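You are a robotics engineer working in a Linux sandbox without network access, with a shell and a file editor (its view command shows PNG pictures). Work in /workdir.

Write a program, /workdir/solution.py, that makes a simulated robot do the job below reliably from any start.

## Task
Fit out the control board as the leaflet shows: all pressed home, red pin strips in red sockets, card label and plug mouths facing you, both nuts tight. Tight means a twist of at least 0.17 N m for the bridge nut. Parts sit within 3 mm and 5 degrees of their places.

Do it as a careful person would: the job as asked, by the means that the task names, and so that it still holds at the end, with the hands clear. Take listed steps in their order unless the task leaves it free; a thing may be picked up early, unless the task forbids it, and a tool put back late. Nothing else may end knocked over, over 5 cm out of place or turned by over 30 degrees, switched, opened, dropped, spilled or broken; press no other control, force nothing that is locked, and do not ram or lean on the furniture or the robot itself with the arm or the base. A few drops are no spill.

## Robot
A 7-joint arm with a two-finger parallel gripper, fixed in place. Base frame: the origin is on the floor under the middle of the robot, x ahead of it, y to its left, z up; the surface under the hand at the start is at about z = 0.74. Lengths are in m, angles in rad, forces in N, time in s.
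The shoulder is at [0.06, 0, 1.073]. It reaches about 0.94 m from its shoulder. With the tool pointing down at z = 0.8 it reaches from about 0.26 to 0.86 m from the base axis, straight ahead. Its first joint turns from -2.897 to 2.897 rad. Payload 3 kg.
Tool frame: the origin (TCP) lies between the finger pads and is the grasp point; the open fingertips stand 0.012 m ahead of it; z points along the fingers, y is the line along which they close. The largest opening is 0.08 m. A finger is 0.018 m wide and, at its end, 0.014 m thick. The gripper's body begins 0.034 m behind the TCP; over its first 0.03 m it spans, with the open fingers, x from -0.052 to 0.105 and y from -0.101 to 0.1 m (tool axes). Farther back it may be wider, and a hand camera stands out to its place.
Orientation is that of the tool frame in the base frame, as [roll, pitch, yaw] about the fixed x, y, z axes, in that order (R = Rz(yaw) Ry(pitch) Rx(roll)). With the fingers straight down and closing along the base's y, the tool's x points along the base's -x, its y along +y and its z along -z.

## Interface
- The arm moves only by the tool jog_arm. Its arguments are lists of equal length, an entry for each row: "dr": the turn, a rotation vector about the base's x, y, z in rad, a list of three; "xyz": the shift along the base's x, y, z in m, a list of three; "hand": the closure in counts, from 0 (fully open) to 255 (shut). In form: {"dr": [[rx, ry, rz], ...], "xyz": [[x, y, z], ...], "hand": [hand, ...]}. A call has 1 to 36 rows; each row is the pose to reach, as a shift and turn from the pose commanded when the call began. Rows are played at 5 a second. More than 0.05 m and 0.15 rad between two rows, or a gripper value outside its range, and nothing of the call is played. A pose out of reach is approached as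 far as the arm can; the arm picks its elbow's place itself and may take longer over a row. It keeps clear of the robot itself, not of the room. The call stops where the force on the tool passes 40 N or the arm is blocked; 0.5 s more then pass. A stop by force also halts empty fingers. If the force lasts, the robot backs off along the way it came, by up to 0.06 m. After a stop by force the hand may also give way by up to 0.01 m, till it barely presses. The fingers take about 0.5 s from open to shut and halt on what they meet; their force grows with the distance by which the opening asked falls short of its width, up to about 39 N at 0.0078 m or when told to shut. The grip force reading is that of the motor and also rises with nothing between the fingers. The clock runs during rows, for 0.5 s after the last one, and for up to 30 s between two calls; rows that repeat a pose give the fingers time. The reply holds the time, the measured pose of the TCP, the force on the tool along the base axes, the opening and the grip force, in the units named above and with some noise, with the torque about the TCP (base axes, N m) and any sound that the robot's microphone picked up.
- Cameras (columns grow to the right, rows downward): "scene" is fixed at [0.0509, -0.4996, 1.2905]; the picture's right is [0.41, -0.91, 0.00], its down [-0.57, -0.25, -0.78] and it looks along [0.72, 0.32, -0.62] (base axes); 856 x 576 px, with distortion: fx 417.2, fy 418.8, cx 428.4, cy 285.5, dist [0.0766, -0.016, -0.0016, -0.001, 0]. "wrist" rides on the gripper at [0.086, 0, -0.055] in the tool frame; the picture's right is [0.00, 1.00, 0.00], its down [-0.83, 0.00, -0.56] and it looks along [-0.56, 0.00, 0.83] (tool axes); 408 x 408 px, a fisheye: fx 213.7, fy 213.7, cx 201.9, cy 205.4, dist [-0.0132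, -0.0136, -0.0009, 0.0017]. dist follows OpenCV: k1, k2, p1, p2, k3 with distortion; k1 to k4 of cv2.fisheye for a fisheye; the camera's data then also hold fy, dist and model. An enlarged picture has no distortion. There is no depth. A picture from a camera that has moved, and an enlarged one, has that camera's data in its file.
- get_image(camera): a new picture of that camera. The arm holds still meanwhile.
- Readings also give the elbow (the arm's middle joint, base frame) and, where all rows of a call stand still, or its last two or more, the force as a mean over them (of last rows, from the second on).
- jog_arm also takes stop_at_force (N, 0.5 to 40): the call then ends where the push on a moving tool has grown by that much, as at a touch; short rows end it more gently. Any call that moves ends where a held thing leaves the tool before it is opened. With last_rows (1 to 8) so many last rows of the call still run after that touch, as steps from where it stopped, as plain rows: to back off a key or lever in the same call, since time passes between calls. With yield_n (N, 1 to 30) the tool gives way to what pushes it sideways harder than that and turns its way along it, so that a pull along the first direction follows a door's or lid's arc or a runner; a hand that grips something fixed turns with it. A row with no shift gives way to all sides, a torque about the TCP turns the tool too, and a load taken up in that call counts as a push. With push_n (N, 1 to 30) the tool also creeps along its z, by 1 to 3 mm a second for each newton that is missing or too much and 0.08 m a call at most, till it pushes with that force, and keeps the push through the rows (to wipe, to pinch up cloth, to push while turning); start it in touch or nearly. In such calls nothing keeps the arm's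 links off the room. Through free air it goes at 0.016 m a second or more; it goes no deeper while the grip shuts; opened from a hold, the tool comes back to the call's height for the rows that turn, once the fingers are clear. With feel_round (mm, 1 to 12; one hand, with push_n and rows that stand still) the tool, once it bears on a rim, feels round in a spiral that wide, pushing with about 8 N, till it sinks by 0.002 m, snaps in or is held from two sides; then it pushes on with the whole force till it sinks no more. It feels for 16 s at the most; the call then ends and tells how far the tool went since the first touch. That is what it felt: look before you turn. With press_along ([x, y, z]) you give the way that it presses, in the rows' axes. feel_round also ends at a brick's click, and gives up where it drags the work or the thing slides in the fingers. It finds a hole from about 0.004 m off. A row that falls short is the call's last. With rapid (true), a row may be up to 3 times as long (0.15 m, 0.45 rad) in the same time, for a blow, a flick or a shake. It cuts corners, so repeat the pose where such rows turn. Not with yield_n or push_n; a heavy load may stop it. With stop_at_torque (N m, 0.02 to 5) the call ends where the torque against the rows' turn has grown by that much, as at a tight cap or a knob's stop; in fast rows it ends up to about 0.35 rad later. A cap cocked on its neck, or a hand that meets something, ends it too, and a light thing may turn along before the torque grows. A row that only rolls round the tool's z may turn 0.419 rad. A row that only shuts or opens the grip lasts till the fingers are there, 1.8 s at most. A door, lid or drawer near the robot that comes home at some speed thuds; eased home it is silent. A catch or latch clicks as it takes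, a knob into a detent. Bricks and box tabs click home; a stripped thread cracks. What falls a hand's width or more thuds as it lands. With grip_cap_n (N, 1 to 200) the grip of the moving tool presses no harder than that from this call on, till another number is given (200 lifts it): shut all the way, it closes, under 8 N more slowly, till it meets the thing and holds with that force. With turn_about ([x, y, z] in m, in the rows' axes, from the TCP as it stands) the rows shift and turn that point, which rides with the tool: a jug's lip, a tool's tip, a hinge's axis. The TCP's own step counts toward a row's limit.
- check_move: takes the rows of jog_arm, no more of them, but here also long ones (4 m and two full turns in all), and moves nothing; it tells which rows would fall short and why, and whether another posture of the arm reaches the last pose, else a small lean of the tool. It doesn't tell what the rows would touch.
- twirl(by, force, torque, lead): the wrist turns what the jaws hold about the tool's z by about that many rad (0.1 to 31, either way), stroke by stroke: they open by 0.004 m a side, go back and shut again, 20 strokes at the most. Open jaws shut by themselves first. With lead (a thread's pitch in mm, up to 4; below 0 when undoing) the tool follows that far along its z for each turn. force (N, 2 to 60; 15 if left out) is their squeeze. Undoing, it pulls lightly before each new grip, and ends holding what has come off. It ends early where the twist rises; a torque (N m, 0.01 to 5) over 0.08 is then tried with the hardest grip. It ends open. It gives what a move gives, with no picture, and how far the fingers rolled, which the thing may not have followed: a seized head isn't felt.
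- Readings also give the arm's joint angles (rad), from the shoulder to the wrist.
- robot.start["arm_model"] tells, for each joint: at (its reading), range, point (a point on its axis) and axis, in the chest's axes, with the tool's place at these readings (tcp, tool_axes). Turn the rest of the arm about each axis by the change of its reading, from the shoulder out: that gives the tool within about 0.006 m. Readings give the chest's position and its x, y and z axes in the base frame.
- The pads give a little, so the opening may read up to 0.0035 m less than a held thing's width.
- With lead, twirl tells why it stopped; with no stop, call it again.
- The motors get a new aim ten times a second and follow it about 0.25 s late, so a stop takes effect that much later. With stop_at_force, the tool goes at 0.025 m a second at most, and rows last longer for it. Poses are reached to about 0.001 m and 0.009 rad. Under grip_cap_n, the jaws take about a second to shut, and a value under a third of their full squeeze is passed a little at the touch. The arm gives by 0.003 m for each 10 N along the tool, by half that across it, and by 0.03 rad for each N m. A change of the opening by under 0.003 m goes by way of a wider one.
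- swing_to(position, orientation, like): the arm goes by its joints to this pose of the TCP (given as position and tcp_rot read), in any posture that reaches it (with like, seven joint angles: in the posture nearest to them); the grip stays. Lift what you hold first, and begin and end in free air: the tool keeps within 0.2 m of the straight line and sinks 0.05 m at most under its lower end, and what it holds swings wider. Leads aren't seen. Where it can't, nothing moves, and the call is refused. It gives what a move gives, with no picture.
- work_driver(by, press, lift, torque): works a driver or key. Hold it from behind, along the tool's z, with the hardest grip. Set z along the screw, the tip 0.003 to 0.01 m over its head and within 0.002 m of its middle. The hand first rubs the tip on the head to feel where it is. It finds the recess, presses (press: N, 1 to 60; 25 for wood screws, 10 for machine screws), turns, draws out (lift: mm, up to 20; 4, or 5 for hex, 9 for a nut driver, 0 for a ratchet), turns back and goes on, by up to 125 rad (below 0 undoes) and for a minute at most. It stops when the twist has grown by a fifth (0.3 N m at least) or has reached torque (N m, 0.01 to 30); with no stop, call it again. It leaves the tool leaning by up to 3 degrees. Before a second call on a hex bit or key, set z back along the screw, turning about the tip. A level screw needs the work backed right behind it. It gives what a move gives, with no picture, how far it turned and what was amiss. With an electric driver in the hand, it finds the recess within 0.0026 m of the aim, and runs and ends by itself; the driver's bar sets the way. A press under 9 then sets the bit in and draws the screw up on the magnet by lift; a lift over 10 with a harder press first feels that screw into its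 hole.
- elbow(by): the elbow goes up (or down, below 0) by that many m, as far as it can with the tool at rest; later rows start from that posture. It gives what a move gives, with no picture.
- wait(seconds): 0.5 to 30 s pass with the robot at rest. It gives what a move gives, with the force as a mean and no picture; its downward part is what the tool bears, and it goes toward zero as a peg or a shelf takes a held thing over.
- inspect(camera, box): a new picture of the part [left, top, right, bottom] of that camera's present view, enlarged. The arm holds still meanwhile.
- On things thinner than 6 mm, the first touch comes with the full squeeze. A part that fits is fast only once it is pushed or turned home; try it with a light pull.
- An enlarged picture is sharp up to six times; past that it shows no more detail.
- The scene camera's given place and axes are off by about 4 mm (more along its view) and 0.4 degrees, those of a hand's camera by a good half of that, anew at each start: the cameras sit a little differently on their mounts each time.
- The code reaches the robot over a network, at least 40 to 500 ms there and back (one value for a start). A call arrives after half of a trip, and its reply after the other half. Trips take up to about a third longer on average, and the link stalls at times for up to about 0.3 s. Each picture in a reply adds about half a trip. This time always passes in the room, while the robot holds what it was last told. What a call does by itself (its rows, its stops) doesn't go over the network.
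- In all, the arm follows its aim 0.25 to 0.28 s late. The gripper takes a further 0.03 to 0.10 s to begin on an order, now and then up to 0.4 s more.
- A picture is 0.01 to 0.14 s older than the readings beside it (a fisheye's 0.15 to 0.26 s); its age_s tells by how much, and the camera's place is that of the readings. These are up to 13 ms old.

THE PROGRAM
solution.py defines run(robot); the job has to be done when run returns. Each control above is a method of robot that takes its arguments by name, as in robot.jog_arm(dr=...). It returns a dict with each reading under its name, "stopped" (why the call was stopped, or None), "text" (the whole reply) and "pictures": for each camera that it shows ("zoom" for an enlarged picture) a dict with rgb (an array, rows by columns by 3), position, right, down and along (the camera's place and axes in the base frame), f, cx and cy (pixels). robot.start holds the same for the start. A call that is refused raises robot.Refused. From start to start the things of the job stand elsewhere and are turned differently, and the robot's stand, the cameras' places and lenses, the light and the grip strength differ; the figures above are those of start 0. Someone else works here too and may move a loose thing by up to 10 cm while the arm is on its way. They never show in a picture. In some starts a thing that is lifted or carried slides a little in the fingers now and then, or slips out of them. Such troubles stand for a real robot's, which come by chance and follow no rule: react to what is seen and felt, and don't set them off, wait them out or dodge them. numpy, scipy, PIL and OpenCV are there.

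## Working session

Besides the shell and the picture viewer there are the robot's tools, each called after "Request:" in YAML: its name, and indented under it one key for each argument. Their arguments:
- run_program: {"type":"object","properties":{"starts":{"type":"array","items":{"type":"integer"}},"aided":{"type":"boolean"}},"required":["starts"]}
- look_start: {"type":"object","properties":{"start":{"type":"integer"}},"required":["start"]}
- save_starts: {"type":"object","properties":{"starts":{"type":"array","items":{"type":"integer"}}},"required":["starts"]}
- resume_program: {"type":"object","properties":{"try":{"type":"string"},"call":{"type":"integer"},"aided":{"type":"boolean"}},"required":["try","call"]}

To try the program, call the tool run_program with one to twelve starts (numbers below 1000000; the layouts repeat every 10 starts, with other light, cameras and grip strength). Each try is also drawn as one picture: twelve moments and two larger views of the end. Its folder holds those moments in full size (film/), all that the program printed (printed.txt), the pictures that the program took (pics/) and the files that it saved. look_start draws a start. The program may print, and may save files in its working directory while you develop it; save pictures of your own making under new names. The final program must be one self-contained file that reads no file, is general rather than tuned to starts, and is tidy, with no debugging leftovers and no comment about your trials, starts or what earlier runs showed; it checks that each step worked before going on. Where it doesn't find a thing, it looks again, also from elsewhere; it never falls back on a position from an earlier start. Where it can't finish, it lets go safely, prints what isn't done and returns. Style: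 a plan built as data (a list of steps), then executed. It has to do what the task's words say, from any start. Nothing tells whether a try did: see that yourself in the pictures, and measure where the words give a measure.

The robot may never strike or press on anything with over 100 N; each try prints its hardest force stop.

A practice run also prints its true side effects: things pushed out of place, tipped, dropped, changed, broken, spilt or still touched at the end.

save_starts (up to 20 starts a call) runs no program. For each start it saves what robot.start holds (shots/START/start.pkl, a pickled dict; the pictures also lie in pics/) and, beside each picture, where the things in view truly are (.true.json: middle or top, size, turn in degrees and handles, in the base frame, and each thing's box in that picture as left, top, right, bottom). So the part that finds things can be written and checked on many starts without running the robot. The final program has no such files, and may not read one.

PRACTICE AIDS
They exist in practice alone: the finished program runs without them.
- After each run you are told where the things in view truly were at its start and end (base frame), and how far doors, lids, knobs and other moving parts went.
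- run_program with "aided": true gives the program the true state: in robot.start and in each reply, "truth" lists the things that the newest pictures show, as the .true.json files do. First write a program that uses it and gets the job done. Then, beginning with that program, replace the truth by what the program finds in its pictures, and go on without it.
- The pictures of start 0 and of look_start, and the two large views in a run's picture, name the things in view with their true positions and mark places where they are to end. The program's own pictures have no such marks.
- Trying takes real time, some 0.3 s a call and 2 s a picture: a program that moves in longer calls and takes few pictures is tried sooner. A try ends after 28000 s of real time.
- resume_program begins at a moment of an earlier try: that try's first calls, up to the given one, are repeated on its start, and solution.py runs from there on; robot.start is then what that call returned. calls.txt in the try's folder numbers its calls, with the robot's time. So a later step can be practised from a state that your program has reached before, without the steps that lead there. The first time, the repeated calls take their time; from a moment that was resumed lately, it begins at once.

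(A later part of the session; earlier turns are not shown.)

```bash
cd /workdir; cat src/60_plan.py
```

```text
# ---------------------------------------------------------------- choosing grips

CLEARANCE, RELEASE = 0.8 * MM, 3 * MM
JAW_ROOM = {5 * MM: 0, 3 * MM: 0.6, 1.8 * MM: 1.6}  # between each open pad and the thing, and what that costs
EASY_FIT, EASY_TURN, EASY_CARRY, DARING = 3, 9.2, 6, 30  # what a move may cost


@lru_cache(None)
def profile(kind, axis):
    """A kind seen along one of its axes: a grid of points, and how far it extends each way at each of them."""
    corners, across = kind.shape.corners, np.arange(3) != axis
    lines = [spaced(a, b, kind.shape.step / 3) if keep else [0] for a, b, keep in zip(corners.min(0), corners.max(0), across)]
    points = np.stack(np.meshgrid(*lines), -1).reshape(-1, 3)
    lo, hi = np.full(len(points), np.inf), np.full(len(points), -np.inf)
    for solid in kind.solids:
        middle, half = (solid.lo + solid.hi) / 2, (solid.hi - solid.lo) / 2
        inside = (np.abs(points - middle) <= half)[:, across].all(1)
        depth = np.full(len(points), half[axis])
        if solid.round and axis < 2:
            depth = np.sqrt(np.maximum(half[0] ** 2 - (points - middle)[:, 1 - axis] ** 2, 0))
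        lo[inside] = np.minimum(lo, middle[axis] - depth)[inside]
        hi[inside] = np.maximum(hi, middle[axis] + depth)[inside]
    return points[hi > lo], lo[hi > lo], hi[hi > lo]


@dataclass
class Pinch:
    """How the pads meet a kind when the tool stands at G in the kind's frame."""
    G: np.ndarray
    area: float = 0.0           # of the smaller of the two contacts, in mm squared
    width: float = 0.0
    centre: np.ndarray = None   # of the contacts

    @classmethod
    def at(cls, kind, G):
        axis = np.abs(G[:3, 1]).argmax()
        points, lo, hi = profile(kind, axis)
        x, z = ((points - G[:3, 3]) @ G[:3, [0, 2]]).T
        outside = np.maximum(np.abs(x) - PAD.hi[0], np.maximum(z - PAD.hi[2], PAD.lo[2] - z))
        near, under = outside < 0.7 * MM, outside < 0
        if not under.any() or z.min() < PALM.hi[2] + 5 * MM:
            return cls(G)
        bottom, top = lo[near].min(), hi[near].max()
        touched = min(under & (hi > top - 0.6 * MM), under & (lo < bottom + 0.6 * MM), key=np.count_nonzero)
        if not touched.any() or top - bottom > WIDEST - 12 * MM:
            return cls(G)
        G = G.copy()
        G[axis, 3] = (bottom + top) / 2
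        return cls(G, np.count_nonzero(touched) * (kind.step / 3) ** 2, top - bottom, points[touched].mean(0))


def closing_along(axis, degrees):
    """The tool's attitude in a kind's frame when it closes along one of the kind's axes and is turned about it."""
    return np.roll(np.eye(3), axis - 1, 0) @ turn("y", degrees)


@lru_cache(None)
def pinches(kind, axis, degrees):
    """The fullest pinch at each offset along the pads."""
    R = closing_along(axis, degrees)
    extent = (kind.shape.corners - kind.shape.middle) @ R
    reach = min(extent[:, 0].max(), 0.06)
    found = []
    for offset in np.linspace(-1, 1, 9) * reach:
        depths = np.arange(extent[:, 2].min() + 3 * MM, extent[:, 2].max() + 6 * MM, MM) - FINGERTIP
        options = [Pinch.at(kind, pose(R, kind.shape.middle + R @ [offset, 0, depth])) for depth in depths]
        fullest = max(option.area for option in options)
        found += [option for option in options if option.area > 0.97 * fullest][:1]
    return found


@dataclass
class Move:
    """Take a thing, which has the pose start once the jaws have shut, and bring it to the pose goal."""
    thing: Thing
    start: np.ndarray
    pinch: Pinch
    opening: float
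    goal: np.ndarray
    way: str    # into its "socket", into a "holder", onto the "table", or by a "drag"
    cost: float = 0.0


def tilt_of(R):
    return degrees_between(R[:3, 2], -UP)


def settled(kind, R):
    """The nearest attitude in which a kind lies still on a table."""
    downs = kind.downs @ R[:3, :3].T
    return least_turn(downs[downs[:, 2].argmin()], -UP) @ R[:3, :3]


def resting(kind, R, spot):
    middle = R @ kind.shape.middle
    return pose(R, spot - [middle[0], middle[1], (kind.shape.corners @ R[2]).min()])


def safe_lean(kind, R, hinge):
    """How far a kind that stands in attitude R may lean about a level hinge and still drop back on its feet."""
    corners = (kind.shape.corners - kind.shape.middle) @ R.T
    feet = corners[corners[:, 2] < corners[:, 2].min() + MM]
    return 0.62 * np.degrees(np.arctan2(np.abs(feet @ np.cross(hinge, UP)).max(), -feet[0, 2]))


def breadth(thing, tool):
    """The opening that just spans a thing."""
    return 2 * np.abs(apply(inverse(tool) @ thing.T, thing.kind.shape.corners)[:, 1]).max()


def attitudes(thing, axes):
    """Ways to shut the jaws on a thing: its pose afterwards, the closing axis and the tool's turn about that."""
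    spins = (0,)
    if thing.kind.round:
        spins = (heading(thing.T[2]) + 90,) if 30 < thing.tilt < 150 else range(0, 180, 15)
    for spin, axis in itertools.product(spins, axes):
        T = thing.T @ pose(turn("z", spin))
        closing = T[:3, axis]
        if abs(closing[2]) * np.ptp(thing.kind.shape.corners[:, axis]) < MM and abs(closing[2]) < 0.45:
            T = turned(T, least_turn(closing, closing * [1, 1, 0]), thing.middle)
        for degrees in range(0, 360, 3):
            if abs(closing[2]) < 0.45 and tilt_of(T[:3, :3] @ closing_along(axis, degrees)) < 56:
                yield T, axis, degrees


def carrying(kind):
    """The cost of a grip that only has to carry the thing."""
    return lambda pinch: np.inf if pinch.area < 8 else (
        16 / np.sqrt(pinch.area) + 2 * norm(pinch.centre - kind.shape.middle) / kind.shape.radius)


def spare_place(world, chain, thing, start, G, opening):
    """A pose on the bare table for a thing that was taken up from the pose start, with the tool at G in its frame."""
    heights = world.heights(thing)
    for spot, yaw in itertools.product(world.free_spots(thing), (0, 180, 90, -90)):
        goal = resting(thing.kind, turn("z", yaw - yaw_of(start @ G)) @ start[:3, :3], spot)
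        lift = max(CLEARANCE - hand_gap(goal @ G, heights, finger_points(0, opening)), 0)
        clear = heights.gap(apply(goal, thing.kind.shape.cloud), heights.wide) > -2 * MM
        if clear and lift < 8 * MM and chain.reaches(goal @ G, heights):
            return shifted(goal, lift * UP)
    return None


class Planner:
    """Finds the next move that brings a thing nearer to its seat on the board."""

    def __init__(self, world, chain):
        self.world, self.chain = world, chain
        self.seat, self.reached, self.prospects, self.chosen = None, {}, {}, []

    def next_move(self, things, seat):
        """The simplest move for one of some like things; failing all, one that clears a neighbour away.

        A tactic that was chosen three times in a row comes last.
        """
        self.seat, self.reached, self.prospects = seat, {}, {}
        tactics = [(self.direct, EASY_FIT), (self.stand_up, EASY_TURN), (self.restage, EASY_CARRY), (self.drag, EASY_CARRY),
                   (self.direct, DARING), (self.stand_up, DARING), (self.restage, DARING), (self.snatch, DARING)]
        for tactic, limit in sorted(tactics, key=lambda tactic: self.chosen[-3:] == [tactic] * 3):
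            for thing in things:
                if move := tactic(thing, self.world.heights(thing), limit):
                    self.chosen.append((tactic, limit))
                    return move
        for other in sorted(self.world.loose, key=lambda other: norm(other.middle - things[0].middle)):
            if other not in things and norm(other.middle - things[0].middle) < other.kind.shape.radius + 0.07:
                if move := self.restage(other, self.world.heights(other), DARING, onward=False):
                    return move
        return None

    def reaches(self, T, heights):
        if self.chain.spare(T) < 0:
            return False
        key = (np.round(T[:3, :3] * 10).astype(int).tobytes(), np.round(T[:3, 3] / 0.02).astype(int).tobytes())
        if key not in self.reached:
            self.reached[key] = self.chain.reaches(T, heights) and self.chain.posture(shifted(T, 0.05 * UP)) is not None
        return self.reached[key]

    def promising(self, kind, T, heights):
        """Whether there is an easy move for a thing that was set down so."""
        thing = Thing(kind, pose(settled(kind, T), T[:3, 3]), True)
        key = np.round(thing.T * 500).astype(int).tobytes()
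        if key not in self.prospects:
            self.prospects[key] = self.direct(thing, heights, EASY_FIT) or self.stand_up(thing, heights, EASY_TURN)
        return self.prospects[key]

    def options(self, thing, heights, axes, goals, worth):
        """Grips that seem to leave room for the hand, each with its goals, the cheapest first."""
        options, shape = [], thing.kind.shape
        for (T, axis, degrees), flip in itertools.product(attitudes(thing, axes), (0, 180)):
            G = pose(closing_along(axis, degrees) @ turn("z", flip), shape.middle)
            if self.chain.spare(T @ G) > -shape.radius and heights.gap(apply(T @ G, BODY_POINTS)) > -shape.radius:
                cost, ends = tilt_of(T @ G) / 25, sorted(goals(T, G), key=lambda end: end[0])
                options += [(cost + ends[0][0] + worth(pinch), cost, T, pinch.G @ pose(turn("z", flip)), pinch.width, ends)
                            for pinch in pinches(thing.kind, axis, degrees) if ends]
        return sorted(options, key=lambda option: option[0])

    def search(self, thing, heights, limit, way, axes, goals, worth, look_ahead=False):
        """The cheapest move to one of goals(T, G), which are (cost, pose); worth(pinch) is a grip's cost."""
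        kind, best = thing.kind, None
        for least, base, T, G, width, ends in self.options(thing, heights, axes, goals, worth):
            if least > limit - 0.2 * bool(best):
                break
            span = breadth(thing, T @ G)
            if span > WIDEST - 10 * MM:
                continue
            gaps = {room: hand_gap(T @ G, heights, finger_points(width, span + 2 * room)) for room in JAW_ROOM}
            room = next(room for room in JAW_ROOM if min(gaps[room], CLEARANCE) > min(max(gaps.values()), CLEARANCE) - 0.3 * MM)
            G = inverse(T) @ shifted(T @ G, max(CLEARANCE - gaps[room], 0) * UP)
            base += JAW_ROOM[room]
            if base + ends[0][0] + worth(Pinch.at(kind, G)) > limit or not self.reaches(T @ G, heights):
                continue
            for extra, goal in ends:
                gap = hand_gap(goal @ G, heights, finger_points(width, width + 2 * RELEASE))
                pinch = Pinch.at(kind, inverse(goal) @ shifted(goal @ G, max(CLEARANCE - gap, 0) * UP))
                if (base + extra + worth(pinch) < limit and self.reaches(goal @ pinch.G, heights)
                        and hand_gap(T @ pinch.G, heights, finger_points(pinch.width, span + 2 * room)) > CLEARANCE / 2
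                        and (not look_ahead or self.promising(kind, goal, heights))):
                    limit = base + extra + worth(pinch)
                    best = Move(thing, T, pinch, span + 2 * room, goal, way, limit)
                    break
        return best

    def direct(self, thing, heights, limit):
        """Straight into the socket, with a full grip across the thing's depth."""
        kind = thing.kind
        seats = [self.seat @ pose(turn("z", spin)) for spin in range(0, 360, 30 if kind.round else 360 if kind.handed else 180)]
        length = np.ptp(kind.shape.corners[:, 0])
        fullest = min(pinches(kind, 1, 180), key=lambda pinch: abs(pinch.G[0, 3])).area

        def goals(_, G):
            return [(tilt_of(G) / 10, seat) for seat in seats if tilt_of(G) < (1 if kind in (NUT, BRIDGE) else 25)]

        def worth(pinch):
            if pinch.area < 0.4 * fullest or abs(pinch.centre[0]) > 0.17 * length:
                return np.inf
            return 4 * max(1 - pinch.area / fullest, 0) + 13 * abs(pinch.centre[0]) / length

        return self.search(thing, heights, limit, "socket", [1], goals, worth) if thing.tilt < 60 else None

    def stand_up(self, thing, heights, limit):
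        """Turn a lying thing over: onto its feet, into a holder in a tray, or at least part of the way."""
        if thing.tilt < 45:
            return None
        kind, spots = thing.kind, list(itertools.islice(self.world.free_spots(thing), 2))
        holding = bool(kind.holders) and thing.tilt < 135
        seats = [shifted(T, -depth * UP) @ pose(turn("z", spin)) for T, depth in self.world.holders(kind) for spin in (0, 180)
                 if heights.at(apply(T, kind.shape.corners * [1, 1, 0])).max() < T[2, 3] + 1.5 * MM]
        downs = [down for down in kind.downs if degrees_between(down, -UP) < (1 if holding else thing.tilt - 40)]

        def goals(T, G):
            closing, found = T[:3, :3] @ G[:3, 1], []
            level = least_turn(closing, closing * [1, 1, 0]) @ T[:3, :3]
            for down in [level @ down for down in downs if abs(down @ G[:3, 1]) < 0.1 and level[2] @ down < 0.8]:
                R, hinge = least_turn(down, -UP) @ level, unit(np.cross(down, -UP))
                for lean in np.arange(0, 10 if holding else safe_lean(kind, R, hinge), 3):
                    leaning = rotmat(-np.radians(lean) * hinge) @ R
                    tool = leaning @ G[:3, :3]
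                    cost = lean / 4 + tilt_of(tool) / 25 + degrees_between(R[:, 2], UP) / 90
                    if tilt_of(tool) > (42 if tool[2, 0] < 0 else 55):
                        continue
                    if holding:
                        found += [(cost, seat @ pose(R.T @ leaning)) for seat in seats]
                    else:
                        found += [(cost + abs(yaw) / 200 + k, resting(kind, turn("z", yaw - yaw_of(tool)) @ leaning, spot))
                                  for k, spot in enumerate(spots) for yaw in (0, 45, -45, 90, -90)]
            return found

        return self.search(thing, heights, limit, "holder" if holding else "table", range(3), goals, carrying(kind), holding)

    def restage(self, thing, heights, limit, onward=True):
        """Lay a thing on the bare table, the thin card on a perch; if it is to go onward, where it can be taken the right way."""
        kind, spots = thing.kind, itertools.islice(self.world.free_spots(thing), 3)
        if kind.holders and thing.tilt < 45:
            return None
        if kind is CARD:
            spots = self.world.perches()
        stages = [(k, resting(kind, turn("z", yaw) @ settled(kind, thing.T), spot))
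                  for k, spot in enumerate(spots) for yaw in range(0, 360, 30)]
        stages = [(k, T) for k, T in stages if heights.gap(apply(T, kind.shape.cloud), heights.far) > -13 * MM
                  and inset_in(self.world.table, apply(T, kind.shape.corners)).min() > 0.06]

        def goals(_, G):
            return [(k / 2 + abs(wrapped(yaw_of(stage @ G))) / 200, stage) for k, stage in stages]

        look_ahead = onward and (thing.tilt < 45 or limit < DARING)
        return self.search(thing, heights, limit, "table", range(3), goals, carrying(kind), look_ahead)

    def snatch(self, thing, heights, limit):
        """Take a thing that is nearly out of reach any way at all, askew or off centre, and lay it on the bare table."""
        cloud = apply(thing.T, thing.kind.shape.cloud)

        def grip(lean_x, lean_y, yaw, *offset):
            T = pose(rotmat(np.radians([lean_x, lean_y, 0])) @ downward(yaw), thing.middle) @ pose(p=np.array(offset) * MM)
            local = apply(inverse(T), cloud)
            between = (np.abs(local[:, 0]) < PAD.hi[0]) & (local[:, 2] > PAD.lo[2]) & (local[:, 2] < PAD.hi[2])
            return T, between, local[between, 1], breadth(thing, T) + 6 * MM

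        def cost(values):
            T, between, across, opening = grip(*values)
            fingers, body = apply(T, finger_points(0, opening)[::3]), apply(T, BODY_POINTS)
            sunk = np.r_[heights.at(fingers, heights.near) - fingers[:, 2], heights.at(body, heights.wide) - body[:, 2]]
            faults = (np.clip(sunk / MM + 1.5, 0, 3).sum() / 10 + max(-self.chain.spare(T), 0) / MM
                      + max(opening - WIDEST, 0) / MM + 50 * max(0.2 - between.mean(), 0))
            if faults or not self.reaches(T, heights):
                return limit + 1 + faults
            askew = np.degrees(np.arccos(min(np.abs(T[:3, 1] @ thing.T[:3, :3]).max(), 1)))
            return (2 / between.mean() + askew / 10 + abs(across.mean()) / (10 * MM) + 6 * abs(T[2, 1])
                    + 3 * ramp(self.chain.spare(T), 6 * MM, 0))

        bounds = [(-55, 55), (-55, 55), (-180, 180), (-14, 14), (-30, 30), (-20, 8)]
        best = differential_evolution(cost, bounds, strategy="rand1bin", maxiter=110, popsize=11, recombination=0.9, tol=0, polish=False)
        tool, between, across, opening = grip(*best.x)
        start = shifted(thing.T, -across.mean() * tool[:3, 1])
        pinch = Pinch(inverse(start) @ tool, between.sum(), np.ptp(across))
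        goal = spare_place(self.world, self.chain, thing, start, pinch.G, opening) if best.fun < limit else None
        return None if goal is None else Move(thing, start, pinch, opening, goal, "table", best.fun)

    def drag(self, thing, heights, limit):
        """Slide a flat thing under the shut fingertips to where the jaws fit round it."""
        cloud, tips = apply(thing.T, thing.kind.shape.cloud), finger_points(0)
        if np.ptp(cloud[:, 2]) > 9 * MM:
            return None
        over = np.r_[thing.middle[:2], cloud[:, 2].max() + FINGERTIP]
        tools = [pose(downward(yaw), over) @ pose(p=(x * MM, y * MM, 0))
                 for x, y in sorted(itertools.product((0, -3.5, 3.5, -7, 7), (0, -6, 6, -12, 12)), key=lambda at: np.hypot(*at))
                 for yaw in sorted(range(-180, 180, 15), key=abs)]
        tools = [T for T in tools if hand_gap(T, heights, tips) > 2 * MM and self.reaches(T, heights)]
        ring = np.array([radius * MM * bearing(a) for radius in range(12, 40, 3) for a in range(0, 360, 10)])
        ways = [np.outer(np.arange(3, length + 1, 3) * MM, bearing(a)) for length in (12, 21, 30, 45, 60) for a in range(0, 360, 15)]
        ways = [way for way in ways if heights.gap(cloud + way[:, None]).min() > -MM
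                and heights.gap(cloud + way[-1], heights.near) > -MM]
        ways.sort(key=lambda way: np.mean(heights.at(thing.middle + way[-1] + ring) > thing.middle[2]) + norm(way[-1]))
        for way in ways[:40:2] if tools else ():
            tool = next((T for T in tools if all(hand_gap(shifted(T, shift), heights, tips) > 2 * MM for shift in way[::-2])), None)
            goal = shifted(thing.T, way[-1])
            if tool is not None and self.restage(Thing(thing.kind, goal, True), heights, limit - 0.5):
                return Move(thing, thing.T, Pinch(inverse(thing.T) @ tool), 0, goal, "drag")
        return None
```

```bash
cd /workdir; cat src/55_look.py src/45_world.py
```

```text
# ---------------------------------------------------------------- looking round

KIT = [BLUE_DRIVER] * 4 + [GOLD_DRIVER] * 2 + FUSES + [PLUG] * 3 + [STICK, CARD, RADIO, RELAY, NUT, NUT]
SURVEY_HEIGHT, TILE = 0.36, 0.23
CALIBRATION_STOPS = [  # the hand's yaw and pitch; the azimuth, slant and length of the line of sight
    (0, 0, 50, 36, 0.25), (0, 0, -50, 36, 0.25), (0, 25, 0, 15, 0.16), (0, 0, 0, 44, 0.19),
    (90, 0, 45, 32, 0.22), (160, 20, 160, 15, 0.25), (-90, 0, -45, 32, 0.22)]


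@dataclass(eq=False)
class Place:
    """A point that is to be seen closely from several sides."""
    point: np.ndarray
    views: list = field(default_factory=list)
    wanted: int = 2
    radius: float = 32 * MM


def merged(points, reach=19 * MM):
    """One point for each huddle of points."""
    huddles = []
    for point in points:
        near = next((huddle for huddle in huddles if norm((np.mean(huddle, 0) - point)[:2]) < reach), None)
        if near is None:
            huddles.append([point])
        else:
            near.append(point)
    return [np.mean(huddle, 0) for huddle in huddles]


class Lookout:
    """Keeps the world in step with what the wrist camera shows."""

    def __init__(self, arm):
        self.arm, self.world, self.camera = arm, arm.world, arm.camera
        self.surveys, self.calibrated = 0, False

    def missing(self):
        kinds = KIT + [BRIDGE]
        for thing in self.world.loose + self.world.fitted:
            kinds.remove(thing.kind)
        return kinds

    def aimed(self, R, point, azimuth, slant, distance):
        """The tool's pose for a line of sight that falls on a point, slanting from the vertical toward an azimuth."""
        sight = np.sin(np.radians(slant)) * bearing(azimuth) - np.cos(np.radians(slant)) * UP
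        return pose(R, point - distance * sight - R @ self.camera.mount[:3, 3])

    def roomy(self, T):
        heights = self.world.heights()
        return heights.gap(apply(T, self.arm.outline()), heights.far) > 10 * MM and self.arm.chain.reaches(T, heights)

    def sweep(self):
        """Wide views and enlarged tiles of the whole table, each time from somewhat elsewhere."""
        offset = np.array([(0, 0), (0.07, 0.07), (0.03, -0.07)][self.surveys % 3])
        self.surveys += 1
        wide, tiles, side = [], [], np.sign(self.arm.T[1, 3] + 1e-9)
        for x, rows, way in ((0.40, (0.39, 0.62), side), (0.62, (0.85,), -side)):
            for y in way * TILE * np.array([2, 0, -2]):
                stop = offset + (x, 0.9 * y)
                self.arm.travel(pose(downward(0), (*(stop * min(0.745 / norm(stop), 1)), self.world.level + SURVEY_HEIGHT)))
                wide.append(self.arm.wide_view())
                tiles += [self.arm.close_view(np.array([row, y + k * TILE / 2, self.world.level]), 0.56 * TILE)
                          for row in rows for k in SIDES]
        return wide, tiles

    def feel_level(self, tiles):
        """Learn the table's height by a light touch where it is bare."""
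        arm, world = self.arm, self.world
        avoid = [point for view in tiles for point, _ in strays(view, world.things, world.table, world.level)]
        spot = next(world.free_spots(avoid=avoid), None)
        if spot is None:
            raise Trouble("no bare spot on the table")
        arm.asked = 0
        arm.travel(pose(downward(0), spot + (FINGERTIP + 12 * MM) * UP))
        if not arm.jog(arm.plumb(shifted(arm.aim, -25 * MM * UP), MM), stop_at_force=3):
            raise Trouble("the table isn't where it seems to be")
        arm.play(arm.plumb(shifted(arm.aim, -2 * MM * UP), 0.7 * MM))
        world.level = arm.T[2, 3] - FINGERTIP
        arm.rise(0.05)
        arm.asked = WIDEST

    def calibrate(self):
        """Learn the camera's mounting errors from views of the board from all round."""
        board, views = self.world.fixtures[BOARD], []
        board.T[2, 3] = self.world.level
        for yaw, pitch, azimuth, slant, distance in CALIBRATION_STOPS:
            stops = (self.aimed(downward(yaw, pitch), board.T[:3, 3], azimuth, slant, distance + more) for more in (0, 0.05, 0.1))
            stop = next(filter(self.roomy, stops), None)
            if stop is not None:
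                self.arm.travel(stop)
                views += [self.arm.close_view(apply(board.T, [0.055 * k, 0, 0.015]), 0.045) for k in SIDES]
        for spreads in (2 * ROUGH, 1.4 * ROUGH, ROUGH, FINE):
            board.T = fit_camera(self.camera, BOARD.shape, board.T, views, spreads)
        self.calibrated = board.exact = match(BOARD.shape, board.T, views).edges > 0.7
        if not board.exact:
            raise Trouble("the camera's views of the board don't agree")

    @staticmethod
    def has_moved(fixture, T, tiles):
        """Whether a fixture is rather at a new pose than at its old one."""
        shape = fixture.kind.shape
        if norm(apply(T, shape.corners) - apply(fixture.T, shape.corners)).max() < 2.5 * MM:
            return False
        return match(shape, T, tiles).score > match(shape, fit(shape, fixture.T, tiles, FINE[:3], ON_TABLE), tiles).score

    def refit_fixtures(self, wide, tiles):
        """Find the board, trays and leaflet, or follow them where they are still about in place."""
        world = self.world
        plan = colour_plan(wide + tiles, world.level + 10 * MM)
        if not self.calibrated:
            world.table = table_outline(plan)
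        for kind, seen in find_fixtures(plan, world.table, wide, tiles, world.level).items():
            known = world.fixtures.get(kind)
            if not seen and not known:
                raise Trouble(f"the {kind.name} isn't in sight")
            if seen and (not known or self.has_moved(known, seen.T, tiles)):
                world.place(kind, seen.T)
        world.place(LEAFLET_FOOT, foot_of(world.fixtures[LEAFLET], world.level).T)
        if not self.calibrated:
            self.feel_level(tiles)
            self.calibrate()
            for view in wide + tiles:
                view.correct()
        elif not world.fixtures[BOARD].exact:
            world.place(BOARD, fit(BOARD.shape, world.fixtures[BOARD].T, tiles, ROUGH, ON_TABLE))
            self.examine(world.fixtures[BOARD])
        for kind in (DRIVER_TRAY, FITTINGS_TRAY, LEAFLET):
            T = world.fixtures[kind].T
            T = shifted(T, (world.level + 7 * MM * (kind is LEAFLET) - T[2, 3]) * UP)
            world.place(kind, fit(kind.shape, T, tiles, ROUGH, ON_TABLE), exact=True)

    def survey(self, hints=()):
        """Look over the whole table, closely at the hinted points, and bring the list of loose things up to date."""
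        world = self.world
        self.arm.asked = WIDEST
        wide, tiles = self.sweep()
        if not world.fixtures:
            self.camera.cast = colour_cast(tiles)
        self.refit_fixtures(wide, tiles)
        world.loose = [thing for thing in world.loose if self.still_there(thing, tiles)]
        if BRIDGE in self.missing():
            found = find_bridge(tiles, world.things, world.level)
            if found:
                world.loose.append(Thing(BRIDGE, found.T))
        tried = []
        while set(self.missing()) - {BRIDGE}:
            points = [point for view in tiles for point, _ in strays(view, world.things, world.table, world.level)]
            points = [np.r_[point[:2], world.floor(point) + 9 * MM] for point in points]
            points = [apply(T, kind.shape.middle - depth * UP) for kind in (CARD, STICK) if kind in self.missing()
                      for T, depth in world.holders(kind)] + [*hints, *points]
            points = merged([point for point in points if all(norm((point - other)[:2]) > 10 * MM for other in tried)])
            if not points:
                break
            tried += points
            places = [Place(point) for point in points]
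            self.take_stock(places)
            tiles += [view for place in places for view in place.views]
        for tray_thing in (world.fixtures[DRIVER_TRAY], world.fixtures[FITTINGS_TRAY]):
            tray_thing.T = fit(tray_thing.kind.shape, tray_thing.T, tiles, FINE[:3], ON_TABLE)

    def still_there(self, thing, tiles):
        showing = [view for view in tiles if view.inside(thing.middle)]
        matches = [match(thing.kind.shape, thing.T, [view], self.world.screens(thing.middle, thing)) for view in showing]
        return any(m.edges > 0.3 and m.colour > 0.5 for m in matches)

    def serves(self, T, place, heights):
        """Whether the camera would see a place well from there, and from a new side."""
        eye = T @ self.camera.mount
        sight = place.point - eye[:3, 3]
        if not (0.15 < norm(sight) < 0.3 and 20 < degrees_between(sight, -UP) < 50):
            return False
        if degrees_between(sight, eye[:3, 2]) > 38 or (sight @ T[:3, 2]) < -sight @ T[:3, 0]:
            return False
        if any(degrees_between(sight, place.point - view.eye) < 36 for view in place.views):
            return False
        return heights.gap(place.point - np.outer(np.arange(12, 150, 3) * MM, unit(sight))) > 4 * MM

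    def vantage(self, place, places, heights):
        """A pose from which to see a place and as many of the others as may be, and the places that it serves."""
        here = self.arm.T
        for pitch, distance in ((0, 0.215), (-20, 0.24), (-35, 0.28), (20, 0.26)):
            stops = []
            for yaw in (yaw_of(here), 0, 60, -60, 120, -120, 180):
                for aside, slant in itertools.product((-60, -35, 0, 35, 60), (28, 40, 48)):
                    T = self.aimed(downward(yaw, pitch), place.point, yaw + aside, slant, distance)
                    if self.serves(T, place, heights):
                        served = [other for other in places if self.serves(T, other, heights)]
                        effort = 3 * norm((T - here)[:3, 3]) + degrees_apart(T, here) / 45 + abs(wrapped(yaw)) / 200
                        stops.append((effort - len(served) + abs(slant - 42) / 20, T, served))
            for _, T, served in sorted(stops, key=lambda stop: stop[0]):
                if self.roomy(T):
                    return T, served
        return None, []

    def look_at(self, places, *without):
        """Give each place its close views, sharing the stops."""
        heights = self.world.heights(*without)
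        while places := [place for place in places if len(place.views) < place.wanted]:
            first = min(places, key=lambda place: norm(place.point - self.arm.T[:3, 3]))
            stop, served = self.vantage(first, places, heights)
            if stop is None:
                first.wanted = len(first.views)
                continue
            self.arm.travel(stop)
            for place in served:
                place.views.append(self.arm.close_view(place.point, place.radius))

    def examine(self, thing):
        """Fix the pose of the bridge or the board by close views of both its ends."""
        shape = thing.kind.shape
        places = [Place(apply(thing.T, [0.075 * side, 0, 0.012]), radius=0.05) for side in SIDES]
        self.look_at(places, thing)
        views = [view for place in places for view in place.views]
        screens = [screen for place in places for screen in self.world.screens(place.point, thing)]
        give = ON_TABLE if thing.kind is BOARD else FREE
        T = polished(shape, fit(shape, thing.T, views, 1.5 * ROUGH, give, screens=screens), views, screens, give)
        if match(shape, T, views, screens).edges < 0.68:
            if thing in self.world.loose:
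                self.world.loose.remove(thing)
            raise Trouble(f"the {thing.kind.name} isn't where it was")
        if thing.kind is BOARD:
            self.world.place(BOARD, T, exact=True)
        else:
            thing.T, thing.exact, thing.views = T, True, views

    def sits_right(self, thing):
        """Whether a thing that was just let go shows in its place; a doubtful first view is followed by two more."""
        shape, screens = thing.kind.shape, self.world.screens(thing.middle, thing)
        place = Place(thing.middle, radius=min(shape.radius + 12 * MM, 0.06))
        if norm(self.arm.T[:3, 3] - place.point) < 0.08:
            place.views.append(self.arm.close_view(place.point, place.radius))
        for place.wanted, give in ((1, SEATED), (3, FREE)):
            self.look_at([place], thing)
            T = fit(shape, thing.T, place.views, np.r_[ROUGH[3:], FINE], give, screens=screens)
            if (match(shape, T, place.views, screens).fair and degrees_apart(T, thing.T) < 3
                    and norm(apply(T, shape.middle) - thing.middle) < 2 * MM):
                return True
        return False

    def take_stock(self, places):
        """Look closely at places and add what lies there to the loose things; doubtful ones get more views."""
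        world, found = self.world, []
        for last in (False, False, True):
            self.look_at(places)
            doubtful = []
            for place in places:
                if len(place.views) < 2 or any(norm(thing.middle - place.point) < 12 * MM for _, thing in found):
                    continue
                matches = world.identify(set(self.missing()) - {BRIDGE}, place.point, place.views)
                if not matches or not matches[0][1].fair:
                    continue
                kind, best = matches[0]
                if best.good or last and best.edges > 0.6 and best.lead > 10:
                    found.append((best, Thing(kind, best.T, True, place.views)))
                else:
                    place.point, place.wanted = apply(best.T, kind.shape.middle), len(place.views) + 1
                    doubtful.append(place)
            places = doubtful
        for _, thing in sorted(found, key=lambda item: -item[0].score / item[0].views):
            if thing.kind in self.missing() and not any(overlap(thing, other) for other in world.loose + world.fitted):
                world.loose.append(thing)


# ---------------------------------------------------------------- what stands where

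MAP_CORNER, MAP_SIZE, TALL = np.array([0.1, -0.85]), (1050, 1700), 3.0


class Heights:
    """A map, by the mm, of how high things rise; walls and shelves beyond the table count as tall."""

    def __init__(self, table, level, things):
        self.map = np.full(MAP_SIZE, TALL, np.float32)
        self.map[:int((table[:, 0].min() + 0.1 - MAP_CORNER[0]) / MM)] = level
        middle = table.mean(0)
        cv2.fillConvexPoly(self.map, self.cells(table + 0.02 * unit(middle - table))[:, ::-1], level)
        slabs = [slab for thing in things for slab in self.slabs(thing)]
        for top, corners in sorted(slabs, key=lambda slab: slab[0]):
            cv2.fillConvexPoly(self.map, cv2.convexHull(self.cells(corners, 16)[:, ::-1]), float(top), shift=4)

    @staticmethod
    def slabs(thing):
        """A thing's solids, sliced so that each slice has a nearly level top."""
        doubt = 0 if thing.exact else 2 * MM
        for solid in thing.kind.solids:
            corners, size = solid.corners, solid.hi - solid.lo
            rise = np.abs(thing.T[2, :3])
            axis = np.argmax(np.where(rise < 0.98, size * rise, 0))
            cuts = np.linspace(solid.lo[axis], solid.hi[axis], int(size[axis] * rise[axis] * (rise[axis] < 0.98) / (3 * MM)) + 2)
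            for a, b in zip(cuts, cuts[1:]):
                piece = corners.copy()
                piece[:, axis] = np.clip(piece[:, axis], a, b)
                piece = apply(thing.T, piece)
                yield piece[:, 2].max() + doubt, piece + doubt * unit(piece - piece.mean(0))

    @staticmethod
    def cells(points, fine=1):
        return np.round((points[..., :2] - MAP_CORNER) * (fine / MM)).astype(np.int32)

    def at(self, points, grown=None):
        i, j = np.moveaxis(self.cells(points), -1, 0)
        return (self.map if grown is None else grown)[np.clip(i, 0, MAP_SIZE[0] - 1), np.clip(j, 0, MAP_SIZE[1] - 1)]

    def grown(self, mm):
        return cv2.dilate(self.map, np.ones((2 * mm + 1,) * 2, np.uint8))

    @cached_property
    def near(self):
        return self.grown(1)

    @cached_property
    def wide(self):
        return self.grown(4) + 1.5 * MM

    @cached_property
    def far(self):
        return self.grown(16) + 12 * MM

    def gap(self, points, grown=None):
        """How far the points could all sink before one touches."""
        return (points[..., 2] - self.at(points, grown)).min(-1)


class World:
    def __init__(self):
        self.table, self.level = rectangle(200, 1100, -750, 750)[:, :2], 0.74
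        self.fixtures, self.loose, self.fitted = {}, [], []
        self.maps = {}

    @property
    def things(self):
        return [*self.fixtures.values(), *self.fitted, *self.loose]

    def place(self, kind, T, exact=False):
        """Note where a fixture stands; what has been fitted goes with the board."""
        if kind is BOARD:
            for thing in self.fitted:
                thing.T = T @ inverse(self.fixtures[BOARD].T) @ thing.T
        self.fixtures[kind] = Thing(kind, T, exact)

    def heights(self, *without):
        things = [thing for thing in self.things if thing not in without]
        key = b"".join(thing.T.tobytes() + bytes(int(thing.exact)) for thing in things)
        if key not in self.maps:
            self.maps = dict(list(self.maps.items())[-1:] + [(key, Heights(self.table, self.level, things))])
        return self.maps[key]

    def screens(self, point, *without):
        """The solids of other things that stand near enough to a point to hide some of it."""
        screens = []
        for thing in self.things:
            lo, hi = thing.kind.shape.core
            local = apply(inverse(thing.T), point)
            near = norm(np.maximum(np.maximum(lo - local, local - hi), 0)) < (0.3 if thing.kind is LEAFLET else 0.06)
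            if near.any() and thing not in without:
                screens.append((thing.T, lo[near], hi[near]))
        return screens

    def floor(self, point):
        """The height of the table, tray or board under a point."""
        for thing in self.fixtures.values():
            base, local = thing.kind.solids[0], apply(inverse(thing.T), point)
            if thing.kind is not LEAFLET and (local > base.lo)[:2].all() and (local < base.hi)[:2].all():
                return thing.T[2, 3] + base.hi[2]
        return self.level

    def holders(self, kind):
        """Poses of a kind with its tips at the mouths of its holders, and how deep each holder is."""
        return [(self.fixtures[owner].T @ pose(p=np.array([x, y, top]) * MM), min(top - TRAY_FLOOR, kind.tongue) * MM)
                for owner, (x, y, _, _, top) in kind.holders]

    def perches(self):
        """The tops of the plugs' holders, where a flat thing lies with its edges free."""
        return [apply(self.fixtures[FITTINGS_TRAY].T, np.array([x, y, top]) * MM) for x, y, _, _, top in PLUG_HOLDERS]

    def identify(self, kinds, point, views, *without):
        """Each plausible kind's best match near a point, the best first."""
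        patches, screens = [Patch(view, point) for view in views], self.screens(point, *without)
        floor, heights = self.floor(point), self.heights(*self.loose)
        hued = [kind for kind in kinds if kind not in COLOURLESS
                and max(patch.area(kind.solids[0].colour) for patch in patches) > 12]
        matches = []
        for group in (hued, [kind for kind in kinds if kind in COLOURLESS]):
            rated = [(kind, guesses(kind, patches, floor, 3)) for kind in group]
            for kind, found in rated:
                held = [shifted(T, -depth * UP) for T, depth in self.holders(kind)]
                starts = [T for T in held if norm(apply(T, kind.shape.middle) - point) < 20 * MM]
                starts += [T for T, score in found if score > 0.55 * max(score for _, found in rated for _, score in found)]
                if starts:
                    matches.append((kind, best_match(kind, starts, views, screens,
                                                     lambda T: len(views) * likelihood(kind, T, heights, floor))))
            if any(m.good and m.colour > 0.7 for _, m in matches):
                break
        return sorted(matches, key=lambda found: -found[1].score * found[1].edges)

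    def free_spots(self, *without, avoid=()):
        """Places on the bare table within easy reach, the roomiest first."""
        heights, step = self.heights(*without), 10
        free = (heights.wide[::step, ::step] < self.level + 2 * MM).astype(np.uint8)
        for point in avoid:
            cv2.circle(free, (heights.cells(point)[::-1] // step).tolist(), 3, 0, -1)
        cells = np.stack(np.meshgrid(*map(np.arange, free.shape), indexing="ij"), -1) * step * MM + MAP_CORNER
        room = np.minimum(cv2.distanceTransform(free, cv2.DIST_L2, 5) * step * MM, 0.13)
        worth = room - 0.25 * np.abs(norm(cells) - 0.5) - 0.05 * np.abs(cells[..., 1])
        worth[(inset_in(self.table, cells) < 0.08) | (room < 0.04) | (norm(cells) > 0.72)] = -1
        while worth.max() > -1:
            spot = cells.reshape(-1, 2)[worth.argmax()]
            worth[norm(cells - spot) < 0.12] = -1
            yield np.r_[spot, self.level]


def likelihood(kind, T, heights, floor):
    """A bonus for standing upright, less what speaks against a pose that floats or is sunk in the ground."""
    points = apply(T, kind.shape.corners)
    floating = heights.gap(apply(T, kind.shape.cloud), heights.near) - 2 * MM
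    sunk = floor - points[:, 2].min() - 2 * MM
    return 12 * (T[2, 2] > 0.999) - 15 * np.clip(max(floating, sunk) / MM, 0, 4)


def overlap(a, b):
    """Whether two things would take up much the same room."""
    for one, other in ((a, b), (b, a)):
        local = apply(inverse(other.T) @ one.T, one.kind.shape.skin)
        corners = other.kind.shape.corners
        if ((local > corners.min(0)) & (local < corners.max(0))).all(1).mean() > 0.2:
            return True
    return False
```

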